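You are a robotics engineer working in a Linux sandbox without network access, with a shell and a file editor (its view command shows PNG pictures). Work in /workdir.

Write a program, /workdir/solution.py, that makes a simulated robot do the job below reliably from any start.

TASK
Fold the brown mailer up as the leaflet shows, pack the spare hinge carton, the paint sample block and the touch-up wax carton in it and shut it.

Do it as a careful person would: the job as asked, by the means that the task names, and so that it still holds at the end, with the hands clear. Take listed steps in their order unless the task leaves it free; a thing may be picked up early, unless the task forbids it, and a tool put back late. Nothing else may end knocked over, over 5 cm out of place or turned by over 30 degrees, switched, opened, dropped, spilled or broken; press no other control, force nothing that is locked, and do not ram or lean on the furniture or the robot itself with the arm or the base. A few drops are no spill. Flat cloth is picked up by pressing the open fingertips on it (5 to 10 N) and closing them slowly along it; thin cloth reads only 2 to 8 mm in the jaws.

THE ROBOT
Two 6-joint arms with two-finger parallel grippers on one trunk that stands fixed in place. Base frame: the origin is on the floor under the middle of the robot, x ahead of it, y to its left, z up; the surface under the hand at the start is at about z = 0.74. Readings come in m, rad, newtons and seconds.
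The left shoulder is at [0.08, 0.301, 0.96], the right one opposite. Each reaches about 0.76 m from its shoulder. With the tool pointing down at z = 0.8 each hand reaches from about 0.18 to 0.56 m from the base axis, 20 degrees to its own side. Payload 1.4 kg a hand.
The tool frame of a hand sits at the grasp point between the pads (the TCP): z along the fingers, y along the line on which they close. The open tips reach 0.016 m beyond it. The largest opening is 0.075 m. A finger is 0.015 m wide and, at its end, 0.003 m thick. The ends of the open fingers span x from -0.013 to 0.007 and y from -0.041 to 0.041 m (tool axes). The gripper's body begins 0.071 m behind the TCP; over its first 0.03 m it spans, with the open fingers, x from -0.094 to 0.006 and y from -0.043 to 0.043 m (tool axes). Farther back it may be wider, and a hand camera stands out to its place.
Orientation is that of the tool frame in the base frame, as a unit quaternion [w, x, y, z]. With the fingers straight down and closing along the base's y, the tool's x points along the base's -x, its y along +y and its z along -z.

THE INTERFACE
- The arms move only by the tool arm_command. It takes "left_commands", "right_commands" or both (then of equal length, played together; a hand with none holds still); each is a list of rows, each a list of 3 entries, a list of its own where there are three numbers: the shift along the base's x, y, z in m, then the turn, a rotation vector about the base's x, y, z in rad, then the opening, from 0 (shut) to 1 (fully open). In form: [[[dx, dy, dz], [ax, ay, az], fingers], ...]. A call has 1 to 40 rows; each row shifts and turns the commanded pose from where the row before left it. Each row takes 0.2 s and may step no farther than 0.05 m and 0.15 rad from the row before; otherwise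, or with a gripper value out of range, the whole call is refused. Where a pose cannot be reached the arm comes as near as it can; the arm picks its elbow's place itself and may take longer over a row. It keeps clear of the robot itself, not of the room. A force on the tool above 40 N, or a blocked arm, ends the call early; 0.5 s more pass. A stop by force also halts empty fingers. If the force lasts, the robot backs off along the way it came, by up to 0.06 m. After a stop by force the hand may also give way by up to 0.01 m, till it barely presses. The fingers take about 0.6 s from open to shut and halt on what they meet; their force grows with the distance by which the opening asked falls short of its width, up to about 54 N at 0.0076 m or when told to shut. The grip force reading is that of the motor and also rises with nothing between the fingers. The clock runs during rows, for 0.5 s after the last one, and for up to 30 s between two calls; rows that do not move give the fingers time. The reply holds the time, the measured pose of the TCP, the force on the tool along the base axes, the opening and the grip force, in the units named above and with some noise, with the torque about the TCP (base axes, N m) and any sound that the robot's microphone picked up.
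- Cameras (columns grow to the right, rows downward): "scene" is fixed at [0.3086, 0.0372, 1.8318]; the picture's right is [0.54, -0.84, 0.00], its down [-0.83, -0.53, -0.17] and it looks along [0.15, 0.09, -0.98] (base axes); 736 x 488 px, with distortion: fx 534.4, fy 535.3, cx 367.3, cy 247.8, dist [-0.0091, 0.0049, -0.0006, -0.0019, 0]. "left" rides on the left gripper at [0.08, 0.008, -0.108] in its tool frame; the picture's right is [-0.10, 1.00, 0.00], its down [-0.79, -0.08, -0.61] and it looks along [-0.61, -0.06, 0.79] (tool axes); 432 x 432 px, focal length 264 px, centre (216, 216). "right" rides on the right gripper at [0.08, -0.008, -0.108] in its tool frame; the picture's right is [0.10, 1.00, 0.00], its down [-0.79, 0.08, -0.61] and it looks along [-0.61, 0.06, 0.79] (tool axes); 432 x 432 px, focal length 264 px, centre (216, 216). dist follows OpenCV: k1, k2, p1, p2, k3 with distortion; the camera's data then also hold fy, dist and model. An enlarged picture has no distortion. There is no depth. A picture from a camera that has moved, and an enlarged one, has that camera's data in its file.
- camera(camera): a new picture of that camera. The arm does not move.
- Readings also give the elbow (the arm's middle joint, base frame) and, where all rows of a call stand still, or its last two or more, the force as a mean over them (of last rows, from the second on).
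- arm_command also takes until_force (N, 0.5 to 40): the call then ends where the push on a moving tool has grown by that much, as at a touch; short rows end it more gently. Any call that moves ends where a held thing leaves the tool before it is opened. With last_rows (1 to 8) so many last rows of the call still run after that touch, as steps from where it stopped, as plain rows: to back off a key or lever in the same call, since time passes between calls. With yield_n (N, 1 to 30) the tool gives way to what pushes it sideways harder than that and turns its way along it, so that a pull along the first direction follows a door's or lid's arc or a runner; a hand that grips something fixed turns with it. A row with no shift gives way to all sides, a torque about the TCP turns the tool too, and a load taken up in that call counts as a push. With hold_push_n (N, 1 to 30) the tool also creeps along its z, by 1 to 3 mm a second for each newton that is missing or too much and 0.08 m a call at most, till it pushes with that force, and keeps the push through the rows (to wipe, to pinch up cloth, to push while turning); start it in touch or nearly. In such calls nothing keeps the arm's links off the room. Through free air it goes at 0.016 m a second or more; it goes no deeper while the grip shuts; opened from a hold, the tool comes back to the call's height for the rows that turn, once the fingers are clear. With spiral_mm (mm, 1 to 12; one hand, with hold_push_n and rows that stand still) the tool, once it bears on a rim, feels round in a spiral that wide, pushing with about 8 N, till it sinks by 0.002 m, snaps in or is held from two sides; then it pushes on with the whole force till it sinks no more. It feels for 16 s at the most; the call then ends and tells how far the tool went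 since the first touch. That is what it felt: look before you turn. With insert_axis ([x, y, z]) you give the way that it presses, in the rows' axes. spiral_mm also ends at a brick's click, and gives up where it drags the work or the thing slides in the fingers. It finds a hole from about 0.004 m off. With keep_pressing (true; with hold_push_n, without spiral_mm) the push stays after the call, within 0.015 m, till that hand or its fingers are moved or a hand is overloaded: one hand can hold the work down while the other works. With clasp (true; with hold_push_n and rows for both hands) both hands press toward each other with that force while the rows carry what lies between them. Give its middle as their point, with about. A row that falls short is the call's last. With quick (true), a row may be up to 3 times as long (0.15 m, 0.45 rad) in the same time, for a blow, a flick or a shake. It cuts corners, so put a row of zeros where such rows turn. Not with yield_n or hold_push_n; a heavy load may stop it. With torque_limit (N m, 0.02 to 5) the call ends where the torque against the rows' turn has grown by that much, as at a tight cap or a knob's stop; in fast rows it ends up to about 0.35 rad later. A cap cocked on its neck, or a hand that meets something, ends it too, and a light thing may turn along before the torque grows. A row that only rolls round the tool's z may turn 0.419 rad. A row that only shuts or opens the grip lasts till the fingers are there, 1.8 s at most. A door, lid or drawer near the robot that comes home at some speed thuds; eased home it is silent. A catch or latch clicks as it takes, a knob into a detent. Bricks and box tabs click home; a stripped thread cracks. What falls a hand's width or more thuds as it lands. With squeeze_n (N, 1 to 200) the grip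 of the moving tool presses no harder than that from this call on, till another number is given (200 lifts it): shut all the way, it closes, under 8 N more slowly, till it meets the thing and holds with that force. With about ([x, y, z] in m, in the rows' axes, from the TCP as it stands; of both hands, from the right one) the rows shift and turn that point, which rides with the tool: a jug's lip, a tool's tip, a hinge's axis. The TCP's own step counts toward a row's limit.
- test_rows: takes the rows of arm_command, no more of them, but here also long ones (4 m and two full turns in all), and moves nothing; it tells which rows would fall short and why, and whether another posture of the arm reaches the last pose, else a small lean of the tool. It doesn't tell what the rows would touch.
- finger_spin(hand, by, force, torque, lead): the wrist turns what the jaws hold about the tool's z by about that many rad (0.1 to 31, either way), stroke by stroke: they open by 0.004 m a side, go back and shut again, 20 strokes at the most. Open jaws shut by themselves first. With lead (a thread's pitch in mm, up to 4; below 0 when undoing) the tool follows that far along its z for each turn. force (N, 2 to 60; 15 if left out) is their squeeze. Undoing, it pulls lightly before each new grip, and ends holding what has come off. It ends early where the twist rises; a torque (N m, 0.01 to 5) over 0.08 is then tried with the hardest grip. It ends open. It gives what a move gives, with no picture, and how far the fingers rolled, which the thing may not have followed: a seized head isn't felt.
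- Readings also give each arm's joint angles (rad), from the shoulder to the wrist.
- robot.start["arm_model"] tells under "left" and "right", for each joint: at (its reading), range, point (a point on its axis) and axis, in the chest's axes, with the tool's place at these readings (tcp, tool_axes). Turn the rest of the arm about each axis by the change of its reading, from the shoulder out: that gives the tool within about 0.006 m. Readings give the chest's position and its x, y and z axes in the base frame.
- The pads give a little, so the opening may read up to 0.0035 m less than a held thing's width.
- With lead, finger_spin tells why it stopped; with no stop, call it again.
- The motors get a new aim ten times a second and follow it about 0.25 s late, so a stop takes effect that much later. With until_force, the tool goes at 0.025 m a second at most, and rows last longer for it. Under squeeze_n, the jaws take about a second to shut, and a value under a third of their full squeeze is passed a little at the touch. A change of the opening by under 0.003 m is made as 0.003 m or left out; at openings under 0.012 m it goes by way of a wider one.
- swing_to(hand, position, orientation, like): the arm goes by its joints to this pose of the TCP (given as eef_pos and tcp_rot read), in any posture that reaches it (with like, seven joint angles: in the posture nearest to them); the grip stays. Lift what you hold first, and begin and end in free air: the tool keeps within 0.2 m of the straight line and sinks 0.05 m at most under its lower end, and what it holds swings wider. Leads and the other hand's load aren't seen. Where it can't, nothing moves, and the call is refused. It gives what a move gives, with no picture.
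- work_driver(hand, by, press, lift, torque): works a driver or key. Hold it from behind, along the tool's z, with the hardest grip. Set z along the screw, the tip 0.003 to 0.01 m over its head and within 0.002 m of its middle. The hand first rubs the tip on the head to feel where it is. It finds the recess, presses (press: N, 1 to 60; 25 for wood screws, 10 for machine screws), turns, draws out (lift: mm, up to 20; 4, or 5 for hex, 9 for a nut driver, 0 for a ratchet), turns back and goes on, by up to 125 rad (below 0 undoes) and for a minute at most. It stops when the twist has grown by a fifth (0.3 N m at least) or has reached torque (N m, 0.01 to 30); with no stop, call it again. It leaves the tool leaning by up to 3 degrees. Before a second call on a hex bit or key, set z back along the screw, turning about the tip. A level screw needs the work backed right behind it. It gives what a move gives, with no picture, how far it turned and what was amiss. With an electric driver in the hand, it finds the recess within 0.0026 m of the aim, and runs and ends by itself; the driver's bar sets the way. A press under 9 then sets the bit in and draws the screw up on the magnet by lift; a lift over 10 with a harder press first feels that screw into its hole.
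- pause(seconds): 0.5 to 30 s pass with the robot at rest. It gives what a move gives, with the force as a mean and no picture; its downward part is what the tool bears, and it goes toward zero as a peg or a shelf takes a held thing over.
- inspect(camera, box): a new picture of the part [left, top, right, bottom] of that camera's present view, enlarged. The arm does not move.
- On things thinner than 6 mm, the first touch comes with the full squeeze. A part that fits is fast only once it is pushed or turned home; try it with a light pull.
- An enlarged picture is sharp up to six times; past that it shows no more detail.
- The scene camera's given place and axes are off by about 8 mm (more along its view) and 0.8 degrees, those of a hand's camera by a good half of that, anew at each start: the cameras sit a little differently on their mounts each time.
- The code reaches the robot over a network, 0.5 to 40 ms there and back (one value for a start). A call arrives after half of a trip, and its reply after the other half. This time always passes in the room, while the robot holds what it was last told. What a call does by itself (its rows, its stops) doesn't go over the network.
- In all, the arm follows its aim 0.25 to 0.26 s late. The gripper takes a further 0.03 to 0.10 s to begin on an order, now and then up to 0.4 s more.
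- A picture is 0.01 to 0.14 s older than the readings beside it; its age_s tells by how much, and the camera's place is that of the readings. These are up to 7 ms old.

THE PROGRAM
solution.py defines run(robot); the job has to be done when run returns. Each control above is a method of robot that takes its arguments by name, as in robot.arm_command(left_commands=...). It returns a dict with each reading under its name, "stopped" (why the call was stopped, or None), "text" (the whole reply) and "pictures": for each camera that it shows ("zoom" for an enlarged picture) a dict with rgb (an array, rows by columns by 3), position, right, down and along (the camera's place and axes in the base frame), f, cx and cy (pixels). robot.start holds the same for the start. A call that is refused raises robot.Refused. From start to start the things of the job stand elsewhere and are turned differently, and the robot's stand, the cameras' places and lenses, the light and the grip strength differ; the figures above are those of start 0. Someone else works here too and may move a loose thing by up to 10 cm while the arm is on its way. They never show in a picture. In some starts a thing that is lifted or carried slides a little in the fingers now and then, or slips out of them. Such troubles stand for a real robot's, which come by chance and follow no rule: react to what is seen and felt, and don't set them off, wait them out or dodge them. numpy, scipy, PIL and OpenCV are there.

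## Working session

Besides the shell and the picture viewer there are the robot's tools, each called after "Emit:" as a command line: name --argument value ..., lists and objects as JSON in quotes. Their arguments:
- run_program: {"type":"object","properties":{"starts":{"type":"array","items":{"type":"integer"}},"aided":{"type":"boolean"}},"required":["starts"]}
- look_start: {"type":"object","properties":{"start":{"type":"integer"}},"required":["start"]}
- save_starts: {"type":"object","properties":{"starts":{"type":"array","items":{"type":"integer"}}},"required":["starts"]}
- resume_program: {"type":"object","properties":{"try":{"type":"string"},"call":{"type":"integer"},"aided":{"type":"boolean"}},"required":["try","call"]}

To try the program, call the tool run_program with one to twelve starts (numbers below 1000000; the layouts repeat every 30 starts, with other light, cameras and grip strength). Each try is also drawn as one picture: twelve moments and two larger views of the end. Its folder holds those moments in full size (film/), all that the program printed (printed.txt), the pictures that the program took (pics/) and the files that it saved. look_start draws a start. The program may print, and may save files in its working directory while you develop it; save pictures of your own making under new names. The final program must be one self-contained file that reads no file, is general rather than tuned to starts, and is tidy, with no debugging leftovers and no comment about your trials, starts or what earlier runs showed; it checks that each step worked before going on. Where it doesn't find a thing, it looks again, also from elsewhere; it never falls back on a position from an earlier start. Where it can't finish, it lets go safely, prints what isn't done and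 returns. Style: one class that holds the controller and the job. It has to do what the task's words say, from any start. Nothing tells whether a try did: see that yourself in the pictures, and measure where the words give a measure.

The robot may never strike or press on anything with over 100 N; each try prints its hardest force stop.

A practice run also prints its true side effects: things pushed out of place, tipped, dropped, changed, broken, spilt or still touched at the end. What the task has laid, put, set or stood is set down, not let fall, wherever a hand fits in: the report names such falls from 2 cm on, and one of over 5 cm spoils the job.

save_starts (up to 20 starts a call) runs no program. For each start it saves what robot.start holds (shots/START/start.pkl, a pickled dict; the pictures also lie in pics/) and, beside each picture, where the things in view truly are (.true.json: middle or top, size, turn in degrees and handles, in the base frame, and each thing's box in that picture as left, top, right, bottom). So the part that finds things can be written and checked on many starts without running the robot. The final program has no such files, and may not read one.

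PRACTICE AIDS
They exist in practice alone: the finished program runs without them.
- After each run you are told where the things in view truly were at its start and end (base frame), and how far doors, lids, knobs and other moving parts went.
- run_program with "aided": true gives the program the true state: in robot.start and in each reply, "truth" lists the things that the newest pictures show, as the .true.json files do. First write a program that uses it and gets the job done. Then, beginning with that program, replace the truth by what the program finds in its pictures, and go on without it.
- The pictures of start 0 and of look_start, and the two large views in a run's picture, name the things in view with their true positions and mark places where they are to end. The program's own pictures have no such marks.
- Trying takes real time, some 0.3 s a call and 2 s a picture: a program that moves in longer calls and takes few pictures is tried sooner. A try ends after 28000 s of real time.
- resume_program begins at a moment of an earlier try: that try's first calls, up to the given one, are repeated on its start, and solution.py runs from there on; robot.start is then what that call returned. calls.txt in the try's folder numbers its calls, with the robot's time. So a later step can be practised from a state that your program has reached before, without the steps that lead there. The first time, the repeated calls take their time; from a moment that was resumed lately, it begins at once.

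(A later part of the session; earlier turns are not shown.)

```bash
cd /workdir; cat dev/dev.py; cat dev/snap.py; cat dev/lg.py; grep -n "SNAP" runs/122_start9/log.txt | tail -22
```

```text
import pickle,glob,sys,traceback,copy,time
np.set_printoptions(precision=3,suppress=True,linewidth=200)
TN={'front':'front wall','back':'back wall','lid':'lid','flap':'tuck flap'}
for _s,_w in(('-','left'),('+','right')):
    for _a,_b in(('front ear','front ear'),('back ear','back ear'),('wing','lid wing'),('outer','outer wall'),('top','wall top'),('inner','inner wall')): TN[_a+_s]=_w+' '+_b
AB={n:{'front':'FW','back':'BW','lid':'L','flap':'TF'}.get(n) or ''.join(w[0] for w in n[:-1].split()).upper()+n[-1] for n in NAMES[1:]}
def mm(x): return np.round(1000*np.asarray(x)).astype(int)
def diff(b,t,tol=1.5):
    return '%d,%d/%.1f '%(*mm(b[:2]-t[:2]),wrap(b[3]-t[3]))+' '.join('%s:%.0f(%.0f)'%(AB[n],b[6+i],t[6+i]) for i,n in enumerate(NAMES[1:]) if abs(b[6+i]-t[6+i])>(tol if i<2 else 2.5*tol))
class Proxy:
    def __init__(s,robot): s.r=robot; s.start=robot.start; s.Refused=robot.Refused; s.n=0; s.T={}; s.seen=set(); s.take(robot.start)
    def take(s,r):
        s.seen=set()
        for t in r.get('truth') or []: n=t['name'].replace('brown mailer ',''); s.T[n]=t; s.seen.add(n)
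        return r
    def __getattr__(s,k):
        def f(**kw):
            s.n+=1; r=s.take(getattr(s.r,k)(**kw))
            if k in('camera','inspect'): s.pic=list(r['pictures'].values())[0] if len(r['pictures'])==1 else r['pictures']['zoom' if k=='inspect' else kw['camera']]
            if r.get('stopped'): print('#%d STOP'%s.n,r['stopped'][:140],r['left_joint angles'],r['right_joint angles'],file=s.f)
            return r
        return f
STEPS='get_ready raise_walls fold_ears fold_sides pack_goods fold_lid shut_lid'.split()
class Dev(Packer):
    gauge=None; step=0; last=6; depth=0
    def __init__(s,robot):
        robot=Proxy(robot); s.f=open('log.txt','w',buffering=1); s.data=[]; robot.f=s.f
        if 'arm_model' in robot.start and robot.start['time']<1: super().__init__(robot); return
        key=(robot.start['time'],robot.start['left_joint angles'])
        best=min(((abs(k[0]-key[0])+np.abs(np.subtract(k[1],key[1])).sum(),-int(f.split('/')[-2][:3]),f,k) for f in glob.glob('/workdir/runs/*/snaps.pkl') for k in pickle.load(open(f,'rb'))))
        d=pickle.load(open(best[2],'rb'))[best[3]]; robot.n,T=d.pop('proxy'); robot.T={**T,**robot.T}
        s.__dict__.update(d); s.robot=robot; s.cut_pieces(); s.note('resumed',best[2],best[0]); s.depth=0
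    def note(s,*a): print('#%d'%s.robot.n,*a,file=s.f)
    def snap(s,name):
        s.pause(0.5); key=(s.reading['time'],tuple(s.reading['left_joint angles']))
        d=copy.deepcopy({k:v for k,v in s.__dict__.items() if k not in('robot','f','data','keys','reading','scene')}); d['proxy']=(s.robot.n,copy.deepcopy(s.robot.T)); d['scene']=s.scene; d['name']=name
        d['reading']={k:v for k,v in s.reading.items() if k!='pictures'}
        s.keys={**getattr(s,'keys',{}),key:d}; pickle.dump(s.keys,open('snaps.pkl','wb')); s.note('SNAP',name,s.angles())
    def true_box(s):
        T=s.robot.T; m=T['brown mailer']
        return np.array([*m['centre'][:2],0,m['yaw'],0,0]+[T.get(TN[n],{'now':0})['now'] for n in NAMES[1:]],float)
    def angles(s,only=None):
        T=s.robot.T
        if 'brown mailer' not in T: return ''
        m=T['brown mailer']
        return ' '.join('%s=%.0f'%(AB[n],T[TN[n]]['now'])+('' if TN[n] in s.robot.seen else '?') for n in NAMES[1:] if TN[n] in T and abs(T[TN[n]]['now'])>1)+' @%d,%d/%.0f'%(*mm(m['centre'][:2]),m['yaw'])+(' t%d'%m['tilt'] if m['tilt'] else '')
    def where(s,k=2):
        fr=sys._getframe(k); names=[]
        while fr and len(names)<3 and fr.f_code.co_name!='main':
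            if fr.f_code.co_name not in('<lambda>','ensure','attempt','run'): names.append(fr.f_code.co_name)
            fr=fr.f_back
        return '<'.join(names)
    def move(s,paths,*a,**k):
        try: super().move(paths,*a,**k)
        finally: s.note('  ',s.where(),*[f"{h[0]} e{mm(s.tip(h)-s.arms[h].goal.p)} F{np.round(s.arms[h].goal.force).astype(int)} w{1000*s.width(h):.0f}" for h in paths],s.reading.get('heard',''),s.angles())
    def view(s,camera,target=None,radius=None):
        v=super().view(camera,target,radius); v.camera=camera; v.pic=s.robot.pic; return v
    def mapped(s):
        t=s.true_box(); c0,c1,da=s.gauge; t[:3]=c1+turn(Z,da)@(t[:3]-c0); t[3]=wrap(t[3]+da); return t
    def mapped_goods(s,n):
        T=s.robot.T[n]; c0,c1,da=s.gauge; p=c1+turn(Z,da)@(np.r_[T['centre'][:2],0]-c0); return p+TABLE*Z,T['yaw']+da
    def calibrate(s):
        super().calibrate()
        if s.robot.T: t=s.true_box(); s.gauge=(t[:3].copy(),s.box[:3].copy(),wrap(s.box[3]-t[3])); s.note('gauge',s.gauge,s.table)
    def keep(s,views): return [dict(camera=v.camera,eye=v.eye,axes=v.axes,pic={**{k:x for k,x in v.pic.items() if k!='rgb'},'png':cv2.imencode('.png',np.ascontiguousarray(v.pic['rgb'],np.uint8))[1]}) for v in views]
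    def follow(s,*a):
        f=super().follow(*a); s.score=f.score; return f
    def look(s,*closer):
        box,doubt,t0=s.box.copy(),s.doubt.copy(),time.process_time(); views=super().look(*closer); t=s.mapped() if s.gauge else s.box
        s.data.append(dict(n=s.robot.n,views=s.keep(views),box=box,doubt=doubt,loose=s.loose.copy(),true=t.copy(),got=s.box.copy(),where=s.where(),closer=len(closer)))
        s.note('LOOK%d'%(len(s.data)-1),''.join(v.camera[0] for v in views),'s%.0f %.0fs'%(s.score,time.process_time()-t0),diff(s.box,t),'|',s.angles() or diff(s.box,0*t)); return views
    def attempt(s,what,action):
        s.note('TRY',what); s.depth+=1
        def act():
            try: action()
            except Exception as e: s.note('TROUBLE',what,e,'<'.join(f.name for f in traceback.extract_tb(e.__traceback__)[:0:-1])); raise
        try: super().attempt(what,act)
        finally: s.depth-=1
        s.snap(what)
    def packed(s,name):
        r=super().packed(name); t=''
        if s.gauge: T=s.mapped_goods(name); t=mm(turn(Z,-s.box[3])@(T[0]-s.place(0,0,0)))[:2],round(wrap(T[1]-s.box[3]-90,180))
        s.note('PACKED',name,r and mm(r),t); return r
    def square_walls(s,h):
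        super().square_walls(h); s.note('SQUARED %.1f %.1f'%(s.fold('front'),s.fold('back')),s.gauge and s.true_box()[6:8])
def _stepper(i,name):
    def f(s):
        if i<s.step or i>s.last: return
        s.note('STEP',name)
        try: getattr(Packer,name)(s)
        except Exception: s.note('SETBACK',traceback.format_exc()[-700:]); raise
        s.step=i+1; pickle.dump(s.data,open('data.pkl','wb'))
    return f
for _i,_n in enumerate(STEPS): setattr(Dev,_n,_stepper(_i,_n))
def run(robot):
    d=Dev(robot)
    try: main(d)
    except Exception as e: d.note(traceback.format_exc()[-900:]); print('FAILED',repr(e)[:200])
    d.note('END',d.angles()); pickle.dump(d.data,open('data.pkl','wb'))
import sys,pickle,glob,re,os,numpy as np,cv2
sys.path.insert(0,'/workdir'); os.makedirs('/tmp/dry',exist_ok=True); os.chdir('/tmp/dry')
import solution as S
def folder(run):
    r,s=run.split('_'); return '/workdir/runs/%03d_start%s/'%(int(r),s)
def snaps(run): return list(pickle.load(open(folder(run)+'snaps.pkl','rb')).values())
def load(run,n):
    """the state at the last snapshot up to call n"""
    L=snaps(run); e=[x for x in L if x['proxy'][0]<=n] or L[:1]
    d=S.Packer.__new__(S.Packer); d.__dict__.update(e[-1]); d.cut_pieces(); return d
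def data(run): return pickle.load(open(folder(run)+'data.pkl','rb'))
def views(d,e):
    out=[]
    for v in e['views']:
        p=dict(v['pic']); p['rgb']=cv2.imdecode(p['png'],1); w=d.prepare(p); w.eye,w.axes,w.rgb=v['eye'],v['axes'],p['rgb']; out.append(w)
    return out
def draw(d,vs,box,true=None,size=480):
    out=[]
    for v in vs:
        k=size/v.rgb.shape[0]; im=cv2.resize(np.ascontiguousarray(v.rgb[...,::-1]),None,fx=k,fy=k); im=np.clip(im*(110/np.median(im)),0,255).astype(np.uint8)
        for b,c in((true,(0,255,0)),(box,(0,0,255))):
            if b is not None:
                for a,q in d.lines(v,b).pixels*k*16: cv2.line(im,tuple((a-8).astype(int)),tuple((q-8).astype(int)),c,1,cv2.LINE_AA,4)
        out.append(im)
    return np.hstack(out)
"""lg.py RUN_START from-regex [to-regex] [skip-regex]: compact log, only changed angles"""
import sys,re
r,s=sys.argv[1].split('_'); L=open('/workdir/runs/%03d_start%s/log.txt'%(int(r),s)).read().splitlines()
a=sys.argv+['']*4; on=False; last={}
print('==',sys.argv[1])
for l in L:
    if not l.startswith('#'): continue
    if not on and re.search(a[2],l): on=True
    m=re.search(r' ((?:[A-Z]+[+-]?=-?\d+\?? )*)@(\S+)( t\d+)?$',l); ch=''
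    if m:
        cur={k:v.rstrip('?') for k,v in(x.split('=') for x in m[1].split())}; cur['@']=m[2]+(m[3] or '')
        for k in last:
            if k not in cur: cur[k]='0'
        if on and re.search(a[4] or 'swing<|rest<|rest ',l): continue
        ch=' '.join((k+'='+v).replace('@=','@') for k,v in cur.items() if last.get(k,'0')!=v and(k=='@' or abs(int(v)-int(last.get(k,0)))>1 or not on))
        last={k:(v if k=='@' or not on or abs(int(v)-int(last.get(k,0)))>1 else last.get(k,'0')) for k,v in cur.items()}; l=l[:m.start()]
    if on:
        print(re.sub(r'\s+',' ',re.sub(r'<\S+','',l).replace('[ ','[').replace('F[0 0 0]','').replace(' w0',''))[:150].replace('[ ','['),ch)
        if a[3] and re.search(a[3],l): break
192:#234 SNAP turn the mailer FW=87? BW=87? L=-2? FE-=-21? BE-=-25? FE+=-21? BE+=-25? @416,5/-53
201:#242 SNAP turn the mailer FW=86? BW=86? L=-2? FE-=-21? BE-=-25? FE+=-21? BE+=-25? @415,9/-87
228:#270 SNAP fold the right back ear FW=86 BW=78 L=-2 FE-=-21 BE-=-25 FE+=-21 BE+=98 @415,9/-87
251:#293 SNAP fold the right front ear FW=76 BW=78 L=-2 FE-=-21 BE-=-25 FE+=89 BE+=98 @415,9/-87
278:#321 SNAP fold the left back ear FW=76 BW=73 L=-2 FE-=-21? BE-=91 FE+=89 BE+=98 @415,9/-87
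301:#344 SNAP fold the left front ear FW=73 BW=73 L=-2 FE-=91 BE-=91 FE+=89 BE+=98 @415,9/-87
323:#364 SNAP raise the right side FW=88 BW=74 L=-2 FE-=91 BE-=91 FE+=89 BE+=98 O+=38 T+=1? I+=1 @414,18/-87
363:#413 SNAP roll the right side in FW=88? BW=88? FE-=90 BE-=90 FE+=90 BE+=90? O+=90 T+=93 I+=86 @416,13/-83
382:#431 SNAP raise the left side FW=88 BW=88 FE-=90 BE-=90 O-=38? T-=1? I-=1 FE+=90 BE+=90 O+=90 T+=93 I+=86 @414,5/-83
407:#460 SNAP roll the left side in FW=89? BW=89? FE-=90 BE-=90? O-=90 T-=93 I-=86 FE+=90 BE+=90 O+=90 T+=93 I+=86 @416,8/-86
422:#476 SNAP pack the spare hinge carton FW=89? BW=89? FE-=90 BE-=90? O-=90 T-=93 I-=86 FE+=90 BE+=90 O+=90 T+=93 I+=86 @416,8/-86
437:#493 SNAP pack the paint sample block FW=89? BW=89? FE-=90 BE-=90? O-=90 T-=93 I-=86 FE+=90 BE+=90 O+=90 T+=93 I+=86 @416,9/-86
447:#504 SNAP make room FW=89? BW=89? FE-=90 BE-=90? O-=90 T-=93 I-=86 FE+=90 BE+=90 O+=90 T+=93 I+=86 @417,6/-86
461:#520 SNAP pack the touch-up wax carton FW=89? BW=89? FE-=90 BE-=90? O-=90 T-=93 I-=86 FE+=90 BE+=90 O+=90 T+=93 I+=86 @418,6/-85
499:#559 SNAP fold the left wing FW=90 BW=89 FE-=90 BE-=90? W-=94? O-=90? T-=93? I-=86 FE+=90 BE+=90 O+=90 T+=93 I+=86 @420,7/-85
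537:#599 SNAP fold the right wing FW=90 BW=89 FE-=90 BE-=90 W-=94 O-=90 T-=93 I-=86 FE+=90 BE+=90? W+=95? O+=90? T+=93? I+=86 @422,6/-85
558:#621 SNAP fold the flap FW=90 BW=91 L=-20 TF=82? FE-=90 BE-=90 W-=94 O-=90 T-=93 I-=86 FE+=90 BE+=90? W+=94? O+=90? T+=93? I+=86 @422,7/-84
599:#664 SNAP shut the lid FW=90? BW=91? L=69? TF=104? FE-=90 BE-=90? W-=94 O-=90 T-=93 I-=86 FE+=90 BE+=90 W+=94 O+=90 T+=93 I+=86 @424,3/-85
641:#711 SNAP shut the lid FW=91? BW=91? L=5? TF=82? FE-=90? BE-=90 W-=93 O-=90 T-=94 I-=86 FE+=90 BE+=90 W+=94 O+=90 T+=93 I+=86 @366,-69/-60
651:#720 SNAP turn the mailer FW=89 BW=90 L=-4 TF=73 FE-=90 BE-=90 W-=93 O-=90 T-=94 I-=86 FE+=90? BE+=90? W+=94 O+=90? T+=93? I+=86? @427,7/-91
694:#767 SNAP shut the lid FW=90? BW=91? L=74? TF=102? FE-=90 BE-=90? W-=94 O-=90 T-=94 I-=86 FE+=90 BE+=90 W+=94 O+=90 T+=93 I+=86 @432,5/-91
749:#812 SNAP shut the lid FW=90? BW=91? L=91? TF=88? FE-=90? BE-=90? W-=91? O-=90? T-=94? I-=86? FE+=90? BE+=90? W+=94? O+=90? T+=93? I+=86? @445,7/-89
```

```bash
cd /workdir; python3 dev/lg.py 122_9 'SNAP fold the flap' 'SNAP shut'; grep -n "PACKED" runs/122_start9/log.txt; python3 dev/lg.py 122_10 'SNAP fold the flap' 'SNAP shut'; ls runs/122_start9/pics | grep png | tr '\n' ' '
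```

```text
== 122_9
#621 SNAP fold the flap 
#621 STEP shut_lid 
#621 TRY shut the lid 
#623 track r e[3 2 1] w47  
#624 track r e[-8 -5 -14] w47  
#625 track r e[0 -1 3] F[0 0 1] w47  
#626 track r e[5 2 7] w50  TF=86
#627 track r e[6 2 5] F[0 0 -2] w54  L=-18 TF=105
#628 track r e[5 3 3] F[0 0 -3] w50  L=-16 TF=119
#629 track r e[-6 -1 -5] F[0 0 -4] w44  TF=132
#630 track r e[8 1 7] F[0 0 -2] w33  L=-9 TF=136
#631 track r e[-16 -6 -4] F[-1 0 -3] w33  L=6 TF=129
#632 track r e[-13 -3 -7] F[0 0 -3] w33  L=21 TF=137
#633 track r e[-7 -2 -5] F[1 0 -3] w33  L=24 TF=139
#634 leave_front l e[8 -7 7] w35  L=21 TF=142 @425,7/-87
#636 track r e[-3 -2 -4] F[1 0 -3] w33  L=30 TF=140
#637 track r e[-3 -3 -5] F[1 0 -3] w33  L=41 @425,6/-87
#638 track r e[-3 -1 -6] F[1 0 -2] w33  L=50
#639 track r e[-2 -2 -6] F[0 0 -1] w33  L=56
#640 track r e[1 -1 2] F[0 0 -1] w33  L=58
#641 track r e[2 0 4] F[0 0 -1] w33  L=61
#642 track r e[2 0 5] F[0 0 -1] w33  L=65
#643 track r e[2 0 3] F[1 0 -2] w33  L=67
#645 LOOK39 sl s143 1s 0,2/0.5 | 
#646 STOP stopped in row 4 (right hand): the held thing left the tool; the commanded pose is now the measured one [0.12, 0.311, 0.0, 1.855, 0.749, 0.9 
#648 track l e[-1 1 -1]  @424,6/-87
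#649 track l e[0 -1 -1]  TF=138
#650 press_lid l e[-2 4 -7] F[0 0 -2]  L=71
#651 press_lid r e[8 6 5] w32  TF=104 @425,3/-85
#653 press_lid l e[0 2 -7] F[-1 0 -3]  L=78 TF=100 @424,3/-85
#654 press_lid l e[4 2 -1] F[-1 0 -6]  L=81 TF=98
#655 press_lid l e[8 2 8] F[0 0 -8]  
#656 press_lid l e[11 1 12] F[0 0 -12]  
#657 press_lid l e[8 2 8] F[0 0 -20]  
#659 press_lid l e[3 -2 0]  L=69 TF=104
#660 stand_by l e[5 1 1]  
#663 LOOK40 slr s242 2s 0,1/0.4 | 
#664 SNAP shut the lid 
423:#477 PACKED spare hinge carton [16 64] (array([42,  4]), 0)
438:#494 PACKED paint sample block [-66 -18] (array([-41,   1]), -1)
439:#495 PACKED spare hinge carton [16 64] (array([42,  4]), 0)
440:#496 PACKED paint sample block [-66 -18] (array([-41,   1]), -1)
462:#521 PACKED touch-up wax carton [-6 18] (array([ 5, -3]), -1)
== 122_10
#651 SNAP fold the flap 
#651 STEP shut_lid 
#651 TRY shut the lid 
#653 track r e[5 2 -1] w46  
#654 track r e[-7 -4 -14] F[-1 0 0] w46  @415,-6/-89
#655 track r e[-2 -1 3] F[-1 0 2] w46  
#656 track r e[2 1 6] w51  TF=88
#657 track r e[3 1 2] F[0 0 -2] w53  TF=105
#658 track r e[5 1 3] F[0 0 -3] w50  L=-15 TF=118
#659 track r e[6 2 5] F[0 0 -3] w44  TF=128
#660 track r e[2 2 8] F[-1 0 -3] w34  L=-8 TF=132
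#661 track r e[-19 0 -1] F[-1 0 -4] w33  L=14
#662 track r e[-17 -2 -8] F[0 0 -4] w33  L=25 TF=134
#663 track r e[-11 -2 -7] F[1 0 -4] w33  L=28 TF=137
#664 leave_front l e[6 -7 6] w35  L=23 TF=140 @419,-6/-91
#666 track r e[-2 -2 -3] F[1 0 -4] w33  L=30 @418,-7/-91
#667 track r e[-4 -3 -5] F[1 0 -3] w33  L=41 @416,-8/-91
#668 track r e[-4 -2 -6] F[2 0 -3] w33  L=50 TF=138
#669 track r e[-4 -3 -8] F[2 0 -3] w33  L=58
#670 track r e[0 -2 -2] F[2 0 -3] w33  L=60 @417,-8/-91
#671 track r e[3 -2 1] F[1 0 -2] w33  L=63 @419,-7/-91
#672 STOP stopped in row 1 (right hand): the held thing left the tool; the commanded pose is now the measured one [-0.124, 0.099, 0.0, 2.124, 0.805, 0 
#673 track r e[2 -1 2] F[0 0 -2] w33  L=67 TF=135
#674 track r e[2 -1 2] F[0 0 -2] w33  
#676 LOOK37 sl s140 1s 0,0/-0.4 TF:121(135) | 
#678 track l e[-1 0 0]  @419,-8/-91
#679 track l e[1 0 0]  
#680 STOP stopped in row 4 (right hand): the held thing left the tool; the commanded pose is now the measured one [0.41, 0.677, 0.0, 1.581, 0.651, 1.0 
#681 press_lid l e[-3 3 -7] F[0 0 -2]  L=72 TF=132
#682 press_lid r e[10 4 6] w33  TF=103 @419,-13/-89
#684 press_lid l e[2 -1 -4] F[-1 0 -3]  L=77 TF=100
#685 press_lid l e[-3 5 -15] F[-1 0 -6]  L=91 TF=89 @414,-9/-88
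#686 press_lid l e[1 4 -6] F[0 0 -8]  
#687 press_lid l e[3 4 -2] F[0 0 -12]  
#688 press_lid l e[3 3 -1] F[0 0 -20]  
#690 press_lid l e[1 -1 -4]  
#691 stand_by l e[1 -1 -1]  
#694 LOOK38 slr s288 2s 0,1/-0.3 | 
#695 SNAP shut the lid 
000_left.png 000_right.png 000_scene.png 007_scene.png 008_zoom.png 009_zoom.png 013_left.png 015_left.png 018_left.png 020_left.png 023_left.png 025_left.png 028_left.png 030_left.png 033_left.png 035_left.png 037_left.png 040_left.png 042_left.png 046_left.png 051_left.png 055_left.png 061_right.png 063_right.png 066_right.png 068_right.png 071_right.png 073_right.png 075_right.png 078_right.png 080_right.png 082_right.png 085_right.png 089_right.png 093_right.png 095_right.png 098_right.png 100_right.png 104_zoom.png 107_zoom.png 111_scene.png 112_zoom.png 113_scene.png 114_zoom.png 115_scene.png 116_zoom.png 119_left.png 127_left.png 128_zoom.png 133_right.png 141_right.png 142_zoom.png 155_zoom.png 165_zoom.png 174_zoom.png 183_zoom.png 192_zoom.png 206_zoom.png 207_left.png 220_zoom.png 221_left.png 230_zoom.png 231_left.png 232_right.png 244_zoom.png 259_zoom.png 260_left.png 261_right.png 273_zoom.png 282_zoom.png 310_zoom.png 311_right.png 334_zoom.png 335_right.png 363_zoom.png 364_left.png 387_zoom.png 388_left.png 408_zoom.png 409_right.png 412_right.png 413_zoom.png 414_zoom.png 421_right.png 422_zoom.png 423_zoom.png 429_right.png 430_zoom.png 431_zoom.png 449_zoom.png 450_left.png 451_right.png 458_zoom.png 459_left.png 460_right.png 478_zoom.png 479_left.png 498_zoom.png 499_left.png 500_right.png 507_zoom.png 508_left.png 509_right.png 513_left.png 524_zoom.png 525_left.png 526_right.png 528_zoom.png 531_left.png 541_zoom.png 542_left.png 543_right.png 545_zoom.png 546_zoom.png 547_zoom.png 553_zoom.png 554_left.png 555_right.png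 559_right.png 569_zoom.png 570_left.png 571_right.png 573_zoom.png 577_zoom.png 578_left.png 590_zoom.png 591_left.png 610_zoom.png 611_left.png 619_zoom.png 620_right.png 631_zoom.png 632_right.png 651_zoom.png 652_right.png 674_zoom.png 675_right.png 700_zoom.png 701_left.png 717_zoom.png 718_left.png 719_right.png 747_zoom.png 748_left.png 749_zoom.png 765_zoom.png 766_left.png 767_right.png 768_zoom.png 776_zoom.png 777_left.png 807_zoom.png 808_left.png 823_zoom.png 824_left.png 825_right.png 841_zoom.png 871_zoom.png 
```

```bash
cd /workdir; cat dev/m2.py; python3 dev/m2.py 3 520 122_9/573_zoom 122_9/577_zoom 122_9/674_zoom 122_9/700_zoom 122_9/717_zoom 122_9/701_left
```

```text
"""m2.py cols width RUN_START/pic ... -> /tmp/a.png"""
import sys,glob
from PIL import Image,ImageDraw
cols,w=int(sys.argv[1]),int(sys.argv[2]); fs=[]; run=None
for a in sys.argv[3:]:
    if '/' in a: r,a=a.split('/'); r,s=r.split('_'); run='/workdir/runs/%03d_start%s'%(int(r),s)
    fs+=sorted(glob.glob(f'{run}/film/*{a[1:]}*.png') if a[0]=='f' else glob.glob(f'{run}/pics/{a}*.png'))
ims=[Image.open(f).convert('RGB') for f in fs]
ims=[im.resize((w,w*im.height//im.width),Image.LANCZOS) for im in ims]; h=max(im.height for im in ims)
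W=Image.new('RGB',(w*cols,h*((len(ims)+cols-1)//cols)))
for i,(im,f) in enumerate(zip(ims,fs)):
    im=im.point(lambda v:min(255,int(255*(v/220)**0.85)))
    ImageDraw.Draw(im).text((3,3),f.split('/')[-3]+' '+f.split('/')[-1][:-4],fill=(255,255,0)); W.paste(im,((i%cols)*w,(i//cols)*h))
W.save('/tmp/a.png'); print(len(fs),W.size)
6 (1560, 1040)
```

View /tmp/a.png

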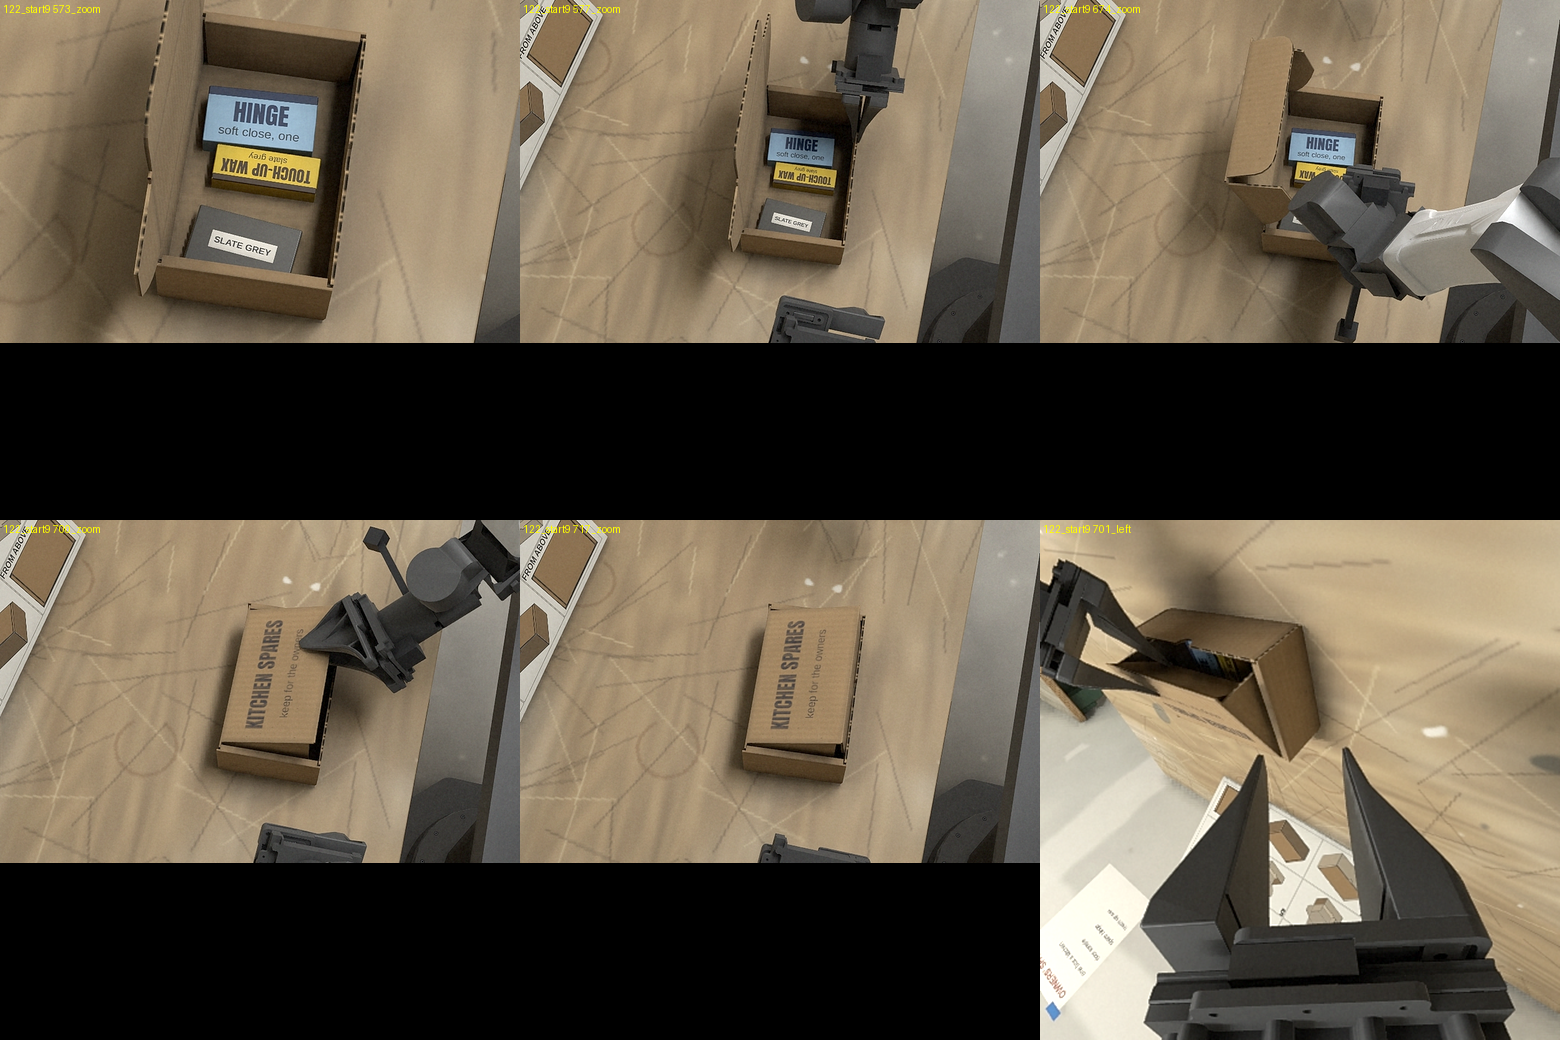

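```bash
cd /workdir; python3 dev/lg.py 122_9 'SNAP pack the paint' 'SNAP pack the touch' XXX; python3 dev/m2.py 3 520 122_9/546_zoom 122_9/553_zoom 122_9/569_zoom
```

```text
== 122_9
#493 SNAP pack the paint sample block 
#494 PACKED paint sample block [-66 -18] (array([-41, 1]), -1) 
#495 PACKED spare hinge carton [16 64] (array([42, 4]), 0) 
#496 PACKED paint sample block [-66 -18] (array([-41, 1]), -1) 
#496 TRY make room 
#497 spread r e[-3 10 0]  
#498 track r e[-7 -4 -3]  
#499 spread r e[2 3 -1] w32  @417,6/-86
#500 stand_by r e[8 -5 -5] w32  
#503 LOOK30 slr s340 0s 0,2/0.9 | 
#504 SNAP make room 
#504 TRY pack the touch-up wax carton 
#505 swing r e[-2 3 -2] w75  
#506 track r e[-1 -1 -2] w75  
#508 track r e[-8 2 -2] F[0 0 1] w75  
#509 pick r e[1 -2 -2] F[0 0 1] w29  
#510 bring r e[0 0 -1] w29  
#511 bring r e[1 5 0] w29  
#512 track r e[-3 -2 -2] w29  
#513 track r e[-6 -5 5] w29  
#514 set_down r e[-2 1 17] F[1 1 -2] w39  @418,6/-85
#515 shift r e[3 2 -1] w39  
#516 stand_by r e[6 -6 -6] w39  
#519 LOOK31 slr s335 0s 1,2/0.2 | 
#520 SNAP pack the touch-up wax carton 
3 (1560, 343)
```

View /tmp/a.png

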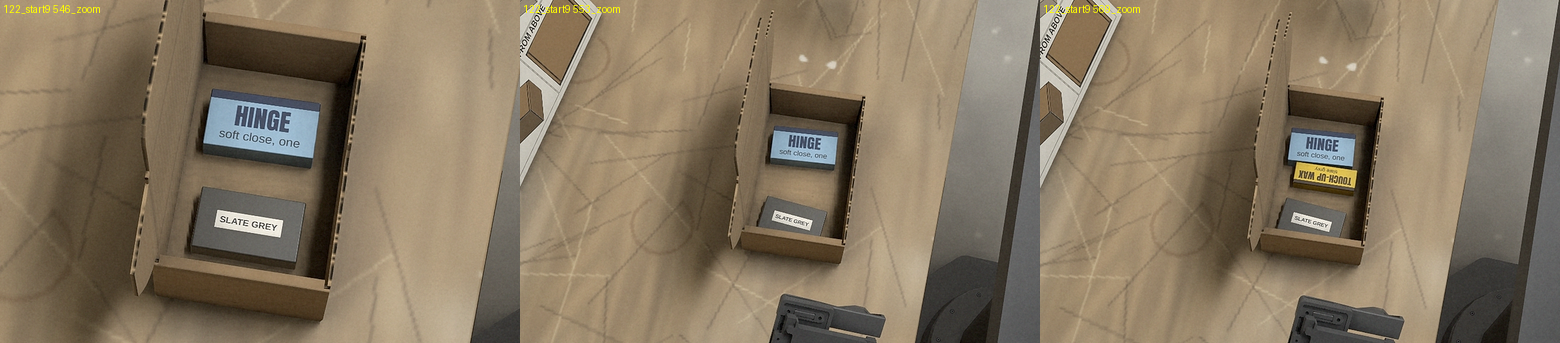

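```bash
cd /workdir; grep -h "PACKED" runs/12[12]_start*/log.txt | awk '{$1="";print}' | uniq | sed 's/ PACKED//; s/array//' | sort | uniq | head -50; grep -h "set_down<pack" runs/12[12]_start*/log.txt | grep -v track | cut -c1-75; python3 dev/lg.py 122_12 'SNAP fold the flap' 'SNAP shut'
```

```text
 paint sample block None (([-244, -20]), 9)
 paint sample block None (([-434, 84]), 19)
 paint sample block True (([-40, 1]), -1)
 paint sample block True (([-40, 3]), 0)
 paint sample block True (([-41, -2]), -2)
 paint sample block True (([-67, 2]), -3)
 paint sample block [-62 -14] (([-39, 3]), 0)
 paint sample block [-62 -15] (([-40, 0]), 0)
 paint sample block [-63 -15] (([-40, 0]), 0)
 paint sample block [-63 -16] (([-41, 2]), -1)
 paint sample block [-63 95] (([-40, 1]), -1)
 paint sample block [-65 -17] (([-40, 4]), -1)
 paint sample block [-65 -17] (([-41, 1]), -1)
 paint sample block [-66 -18] (([-41, 1]), -1)
 spare hinge carton True (([42, -1]), -2)
 spare hinge carton True (([44, 1]), -1)
 spare hinge carton True (([44, 1]), 0)
 spare hinge carton True (([53, 0]), 3)
 spare hinge carton [16 64] (([42, 4]), 0)
 spare hinge carton [18 65] (([41, 3]), 0)
 spare hinge carton [19 65] (([42, 3]), 0)
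 spare hinge carton [19 66] (([44, 1]), 0)
 spare hinge carton [19 67] (([45, 2]), -2)
 spare hinge carton [20 67] (([43, 1]), 0)
 spare hinge carton [20 67] (([43, 2]), 0)
 spare hinge carton [20 67] (([44, 5]), 1)
 spare hinge carton [20 68] (([43, 2]), -1)
 touch-up wax carton True (([ 0, -2]), -1)
 touch-up wax carton True (([0, 0]), 0)
 touch-up wax carton True (([0, 2]), 1)
 touch-up wax carton [-10 15] (([1, 1]), -1)
 touch-up wax carton [-12 12] (([3, 5]), 0)
 touch-up wax carton [-13 12] (([-3, 3]), 0)
 touch-up wax carton [-14 10] (([-1, 2]), 0)
 touch-up wax carton [-15 8] (([-2, 3]), 1)
 touch-up wax carton [-15 9] (([0, 3]), 0)
 touch-up wax carton [-6 18] (([ 5, -3]), -1)
#450    set_down<pack<pack l e[ 1 -3 -1] F[ 0  0 -1] w57  FW=89 BW=89 FE-=9
#467    set_down<pack<pack l e[ 1 -2 -1] F[ 1  0 -1] w59  FW=89 BW=89 FE-=9
#488    set_down<pack<pack r e[ 0  1 -2] F[0 0 0] w39  FW=89 BW=89 FE-=90 B
#1179    set_down<pack<pack l e[ 1 -3  0] F[0 0 0] w57  FW=91 BW=90 FE-=91 
#1196    set_down<pack<pack l e[ 1 -1 -2] F[ 1  0 -1] w59  FW=91 BW=90 L=-2
#1217    set_down<pack<pack r e[-2 -1 -3] F[ 0  0 -1] w40  FW=91 BW=90 L=-2
#485    set_down<pack<pack l e[ 1  0 -2] F[ 0  0 -1] w57  FW=89 BW=89 FE-=9
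#502    set_down<pack<pack l e[ 1 -2 -2] F[ 0  0 -1] w59  FW=89 BW=89 FE-=9
#764    set_down<pack<pack r e[ 0  1 -1] F[ 1  0 -1] w39  FW=89 BW=89 L=-1 
#453    set_down<pack<act l e[ 2 -2  2] F[ 1  0 -1] w58  FW=89 BW=89 FE-=90
#517    set_down<pack<act l e[ 2 -2 -3] F[ 1 -1 -1] w59  FW=89 BW=89 L=-1 F
#544    set_down<pack<act r e[ 1  0 -3] F[ 0  1 -1] w39  FW=89 BW=89 L=-1 F
#474    set_down<pack<act l e[ 1 -3  0] F[ 0  0 -1] w58  FW=89 BW=89 FE-=90
#491    set_down<pack<act l e[ 2 -1 -1] F[ 0  0 -1] w59  FW=89 BW=89 FE-=90
#518    set_down<pack<act r e[2 1 0] F[ 0  0 -1] w39  FW=89 BW=89 FE-=90 BE
#478    set_down<pack<act l e[ 2 -3  0] F[0 0 0] w58  FW=89 BW=89 FE-=90 BE
#495    set_down<pack<act l e[ 2 -1 -2] F[0 0 0] w59  FW=89 BW=89 FE-=90 BE
#522    set_down<pack<act r e[ 1  0 -2] F[0 0 0] w39  FW=89 BW=89 FE-=90 BE
#455    set_down<pack<act l e[ 1  0 -1] F[ 0  0 -1] w57  FW=89 BW=89 TF=-1?
#472    set_down<pack<act l e[ 1 -2 -2] F[ 1  0 -1] w58  FW=89 BW=89 TF=-1?
#499    set_down<pack<act r e[ 0  1 -2] F[ 0  0 -1] w40  FW=89 BW=89 TF=-1?
#451    set_down<pack<act l e[ 1 -3 -1] F[ 1  0 -1] w57  FW=89 BW=89 L=-2 F
#468    set_down<pack<act l e[ 0 -2 -1] F[ 1  0 -1] w59  FW=89 BW=89 L=-2 F
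#495    set_down<pack<act r e[0 1 0] F[ 0  0 -1] w39  FW=89 BW=89 L=-2? FE-
#506    set_down<pack<act l e[ 2  0 -3] F[ 0  0 -1] w57  FW=89 BW=89 FE-=90
#560    set_down<pack<act l e[ 1 -2 -2] F[ 1  0 -1] w59  FW=89 BW=89 FE-=90
#587    set_down<pack<act r e[ 1  2 -2] F[ 0  0 -1] w39  FW=89 BW=89 FE-=90
#470    set_down<pack<act l e[ 1 -1 -2] F[ 0  0 -1] w58  FW=89 BW=89 FE-=90
#487    set_down<pack<act l e[ 1 -1 -1] F[ 0  0 -1] w59  FW=89 BW=89 FE-=90
#514    set_down<pack<act r e[-2  1 17] F[ 1  1 -2] w39  FW=89 BW=89 FE-=90
== 122_12
#629 SNAP fold the flap 
#629 STEP shut_lid 
#629 TRY shut the lid 
#631 track r e[3 -1 0] w46  
#632 track r e[-4 -4 -3] w46  
#633 track r e[1 -2 1] w46  TF=84
#634 track r e[3 3 3] F[0 1 -1] w50  L=-19 TF=92
#635 track r e[1 3 1] F[0 0 -2] w53  L=-16 TF=107
#636 track r e[5 3 3] F[0 0 -4] w50  L=-14 TF=119
#637 track r e[3 2 2] F[0 0 -4] w44  TF=131
#638 track r e[6 1 6] F[-1 0 -3] w33  L=-10 TF=135
#639 track r e[-13 -3 -13] F[-1 0 -4] w33  L=13 TF=142
#640 track r e[-11 -3 -12] F[-1 0 -2] w33  L=21 @413,-3/-90 t1
#641 STOP stopped in row 2 (right hand): the held thing left the tool; the commanded pose is now the measured one [0.443, 0.461, 0.0, 2.236, 0.009, 0. 
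#642 track r e[-3 -4 -7] F[0 -1 -2] w33  L=23 @413,-3/-90
#643 leave_front l e[4 -3 4] w35  L=20 W-=92 @415,-4/-92
#645 track r e[-6 -6 -5] F[-1 -1 -1] w33  L=28 @410,-5/-93
#646 STOP stopped in row 1 (right hand): the held thing left the tool; the commanded pose is now the measured one [-0.14, 0.134, 0.0, 2.084, 0.857, 0. 
#647 track r e[-4 -6 -3] F[0 0 -1] w33  L=37
#648 track r e[-3 -4 -7] F[1 1 -2] w33  L=48
#649 track r e[0 -4 -6] F[1 0 -1] w33  L=54 TF=144 @411,-4/-92
#650 track r e[3 -4 1] w33  
#651 track r e[4 -2 7] F[-1 0 0] w33  L=57
#652 track r e[4 0 7] F[0 1 -1] w33  L=62 TF=142 @412,-3/-92
#653 track r e[4 1 7] F[0 1 -1] w33  
#655 LOOK39 sl s154 1s 0,0/-0.1 TF:121(142) | 
#657 track l e[-1 1 0]  @412,-2/-92
#658 track l e[2 0 0]  
#659 press_lid l e[1 5 -5] F[0 0 -2]  L=65
#660 STOP stopped in row 4 (right hand): the held thing left the tool; the commanded pose is now the measured one [0.391, 0.665, 0.0, 1.55, 0.698, 0.9 
#661 press_lid r e[10 5 8] w33  L=59 TF=86 @408,-8/-92
#663 press_lid l e[5 1 0] F[-1 0 -3]  L=73
#664 press_lid l e[5 1 -6] F[-1 0 -6]  L=84 TF=71
#665 press_lid l e[10 0 0] F[0 0 -8]  L=86 TF=60
#666 press_lid l e[12 0 3] F[0 0 -12]  TF=54
#667 press_lid l e[10 0 3] F[0 0 -20]  TF=50
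#669 press_lid l e[3 2 -2]  L=55 TF=62 @407,-8/-92
#670 stand_by l e[3 -1 0]  
#673 LOOK40 slr s235 2s 1,0/0.7 | 
#674 SNAP shut the lid 
```

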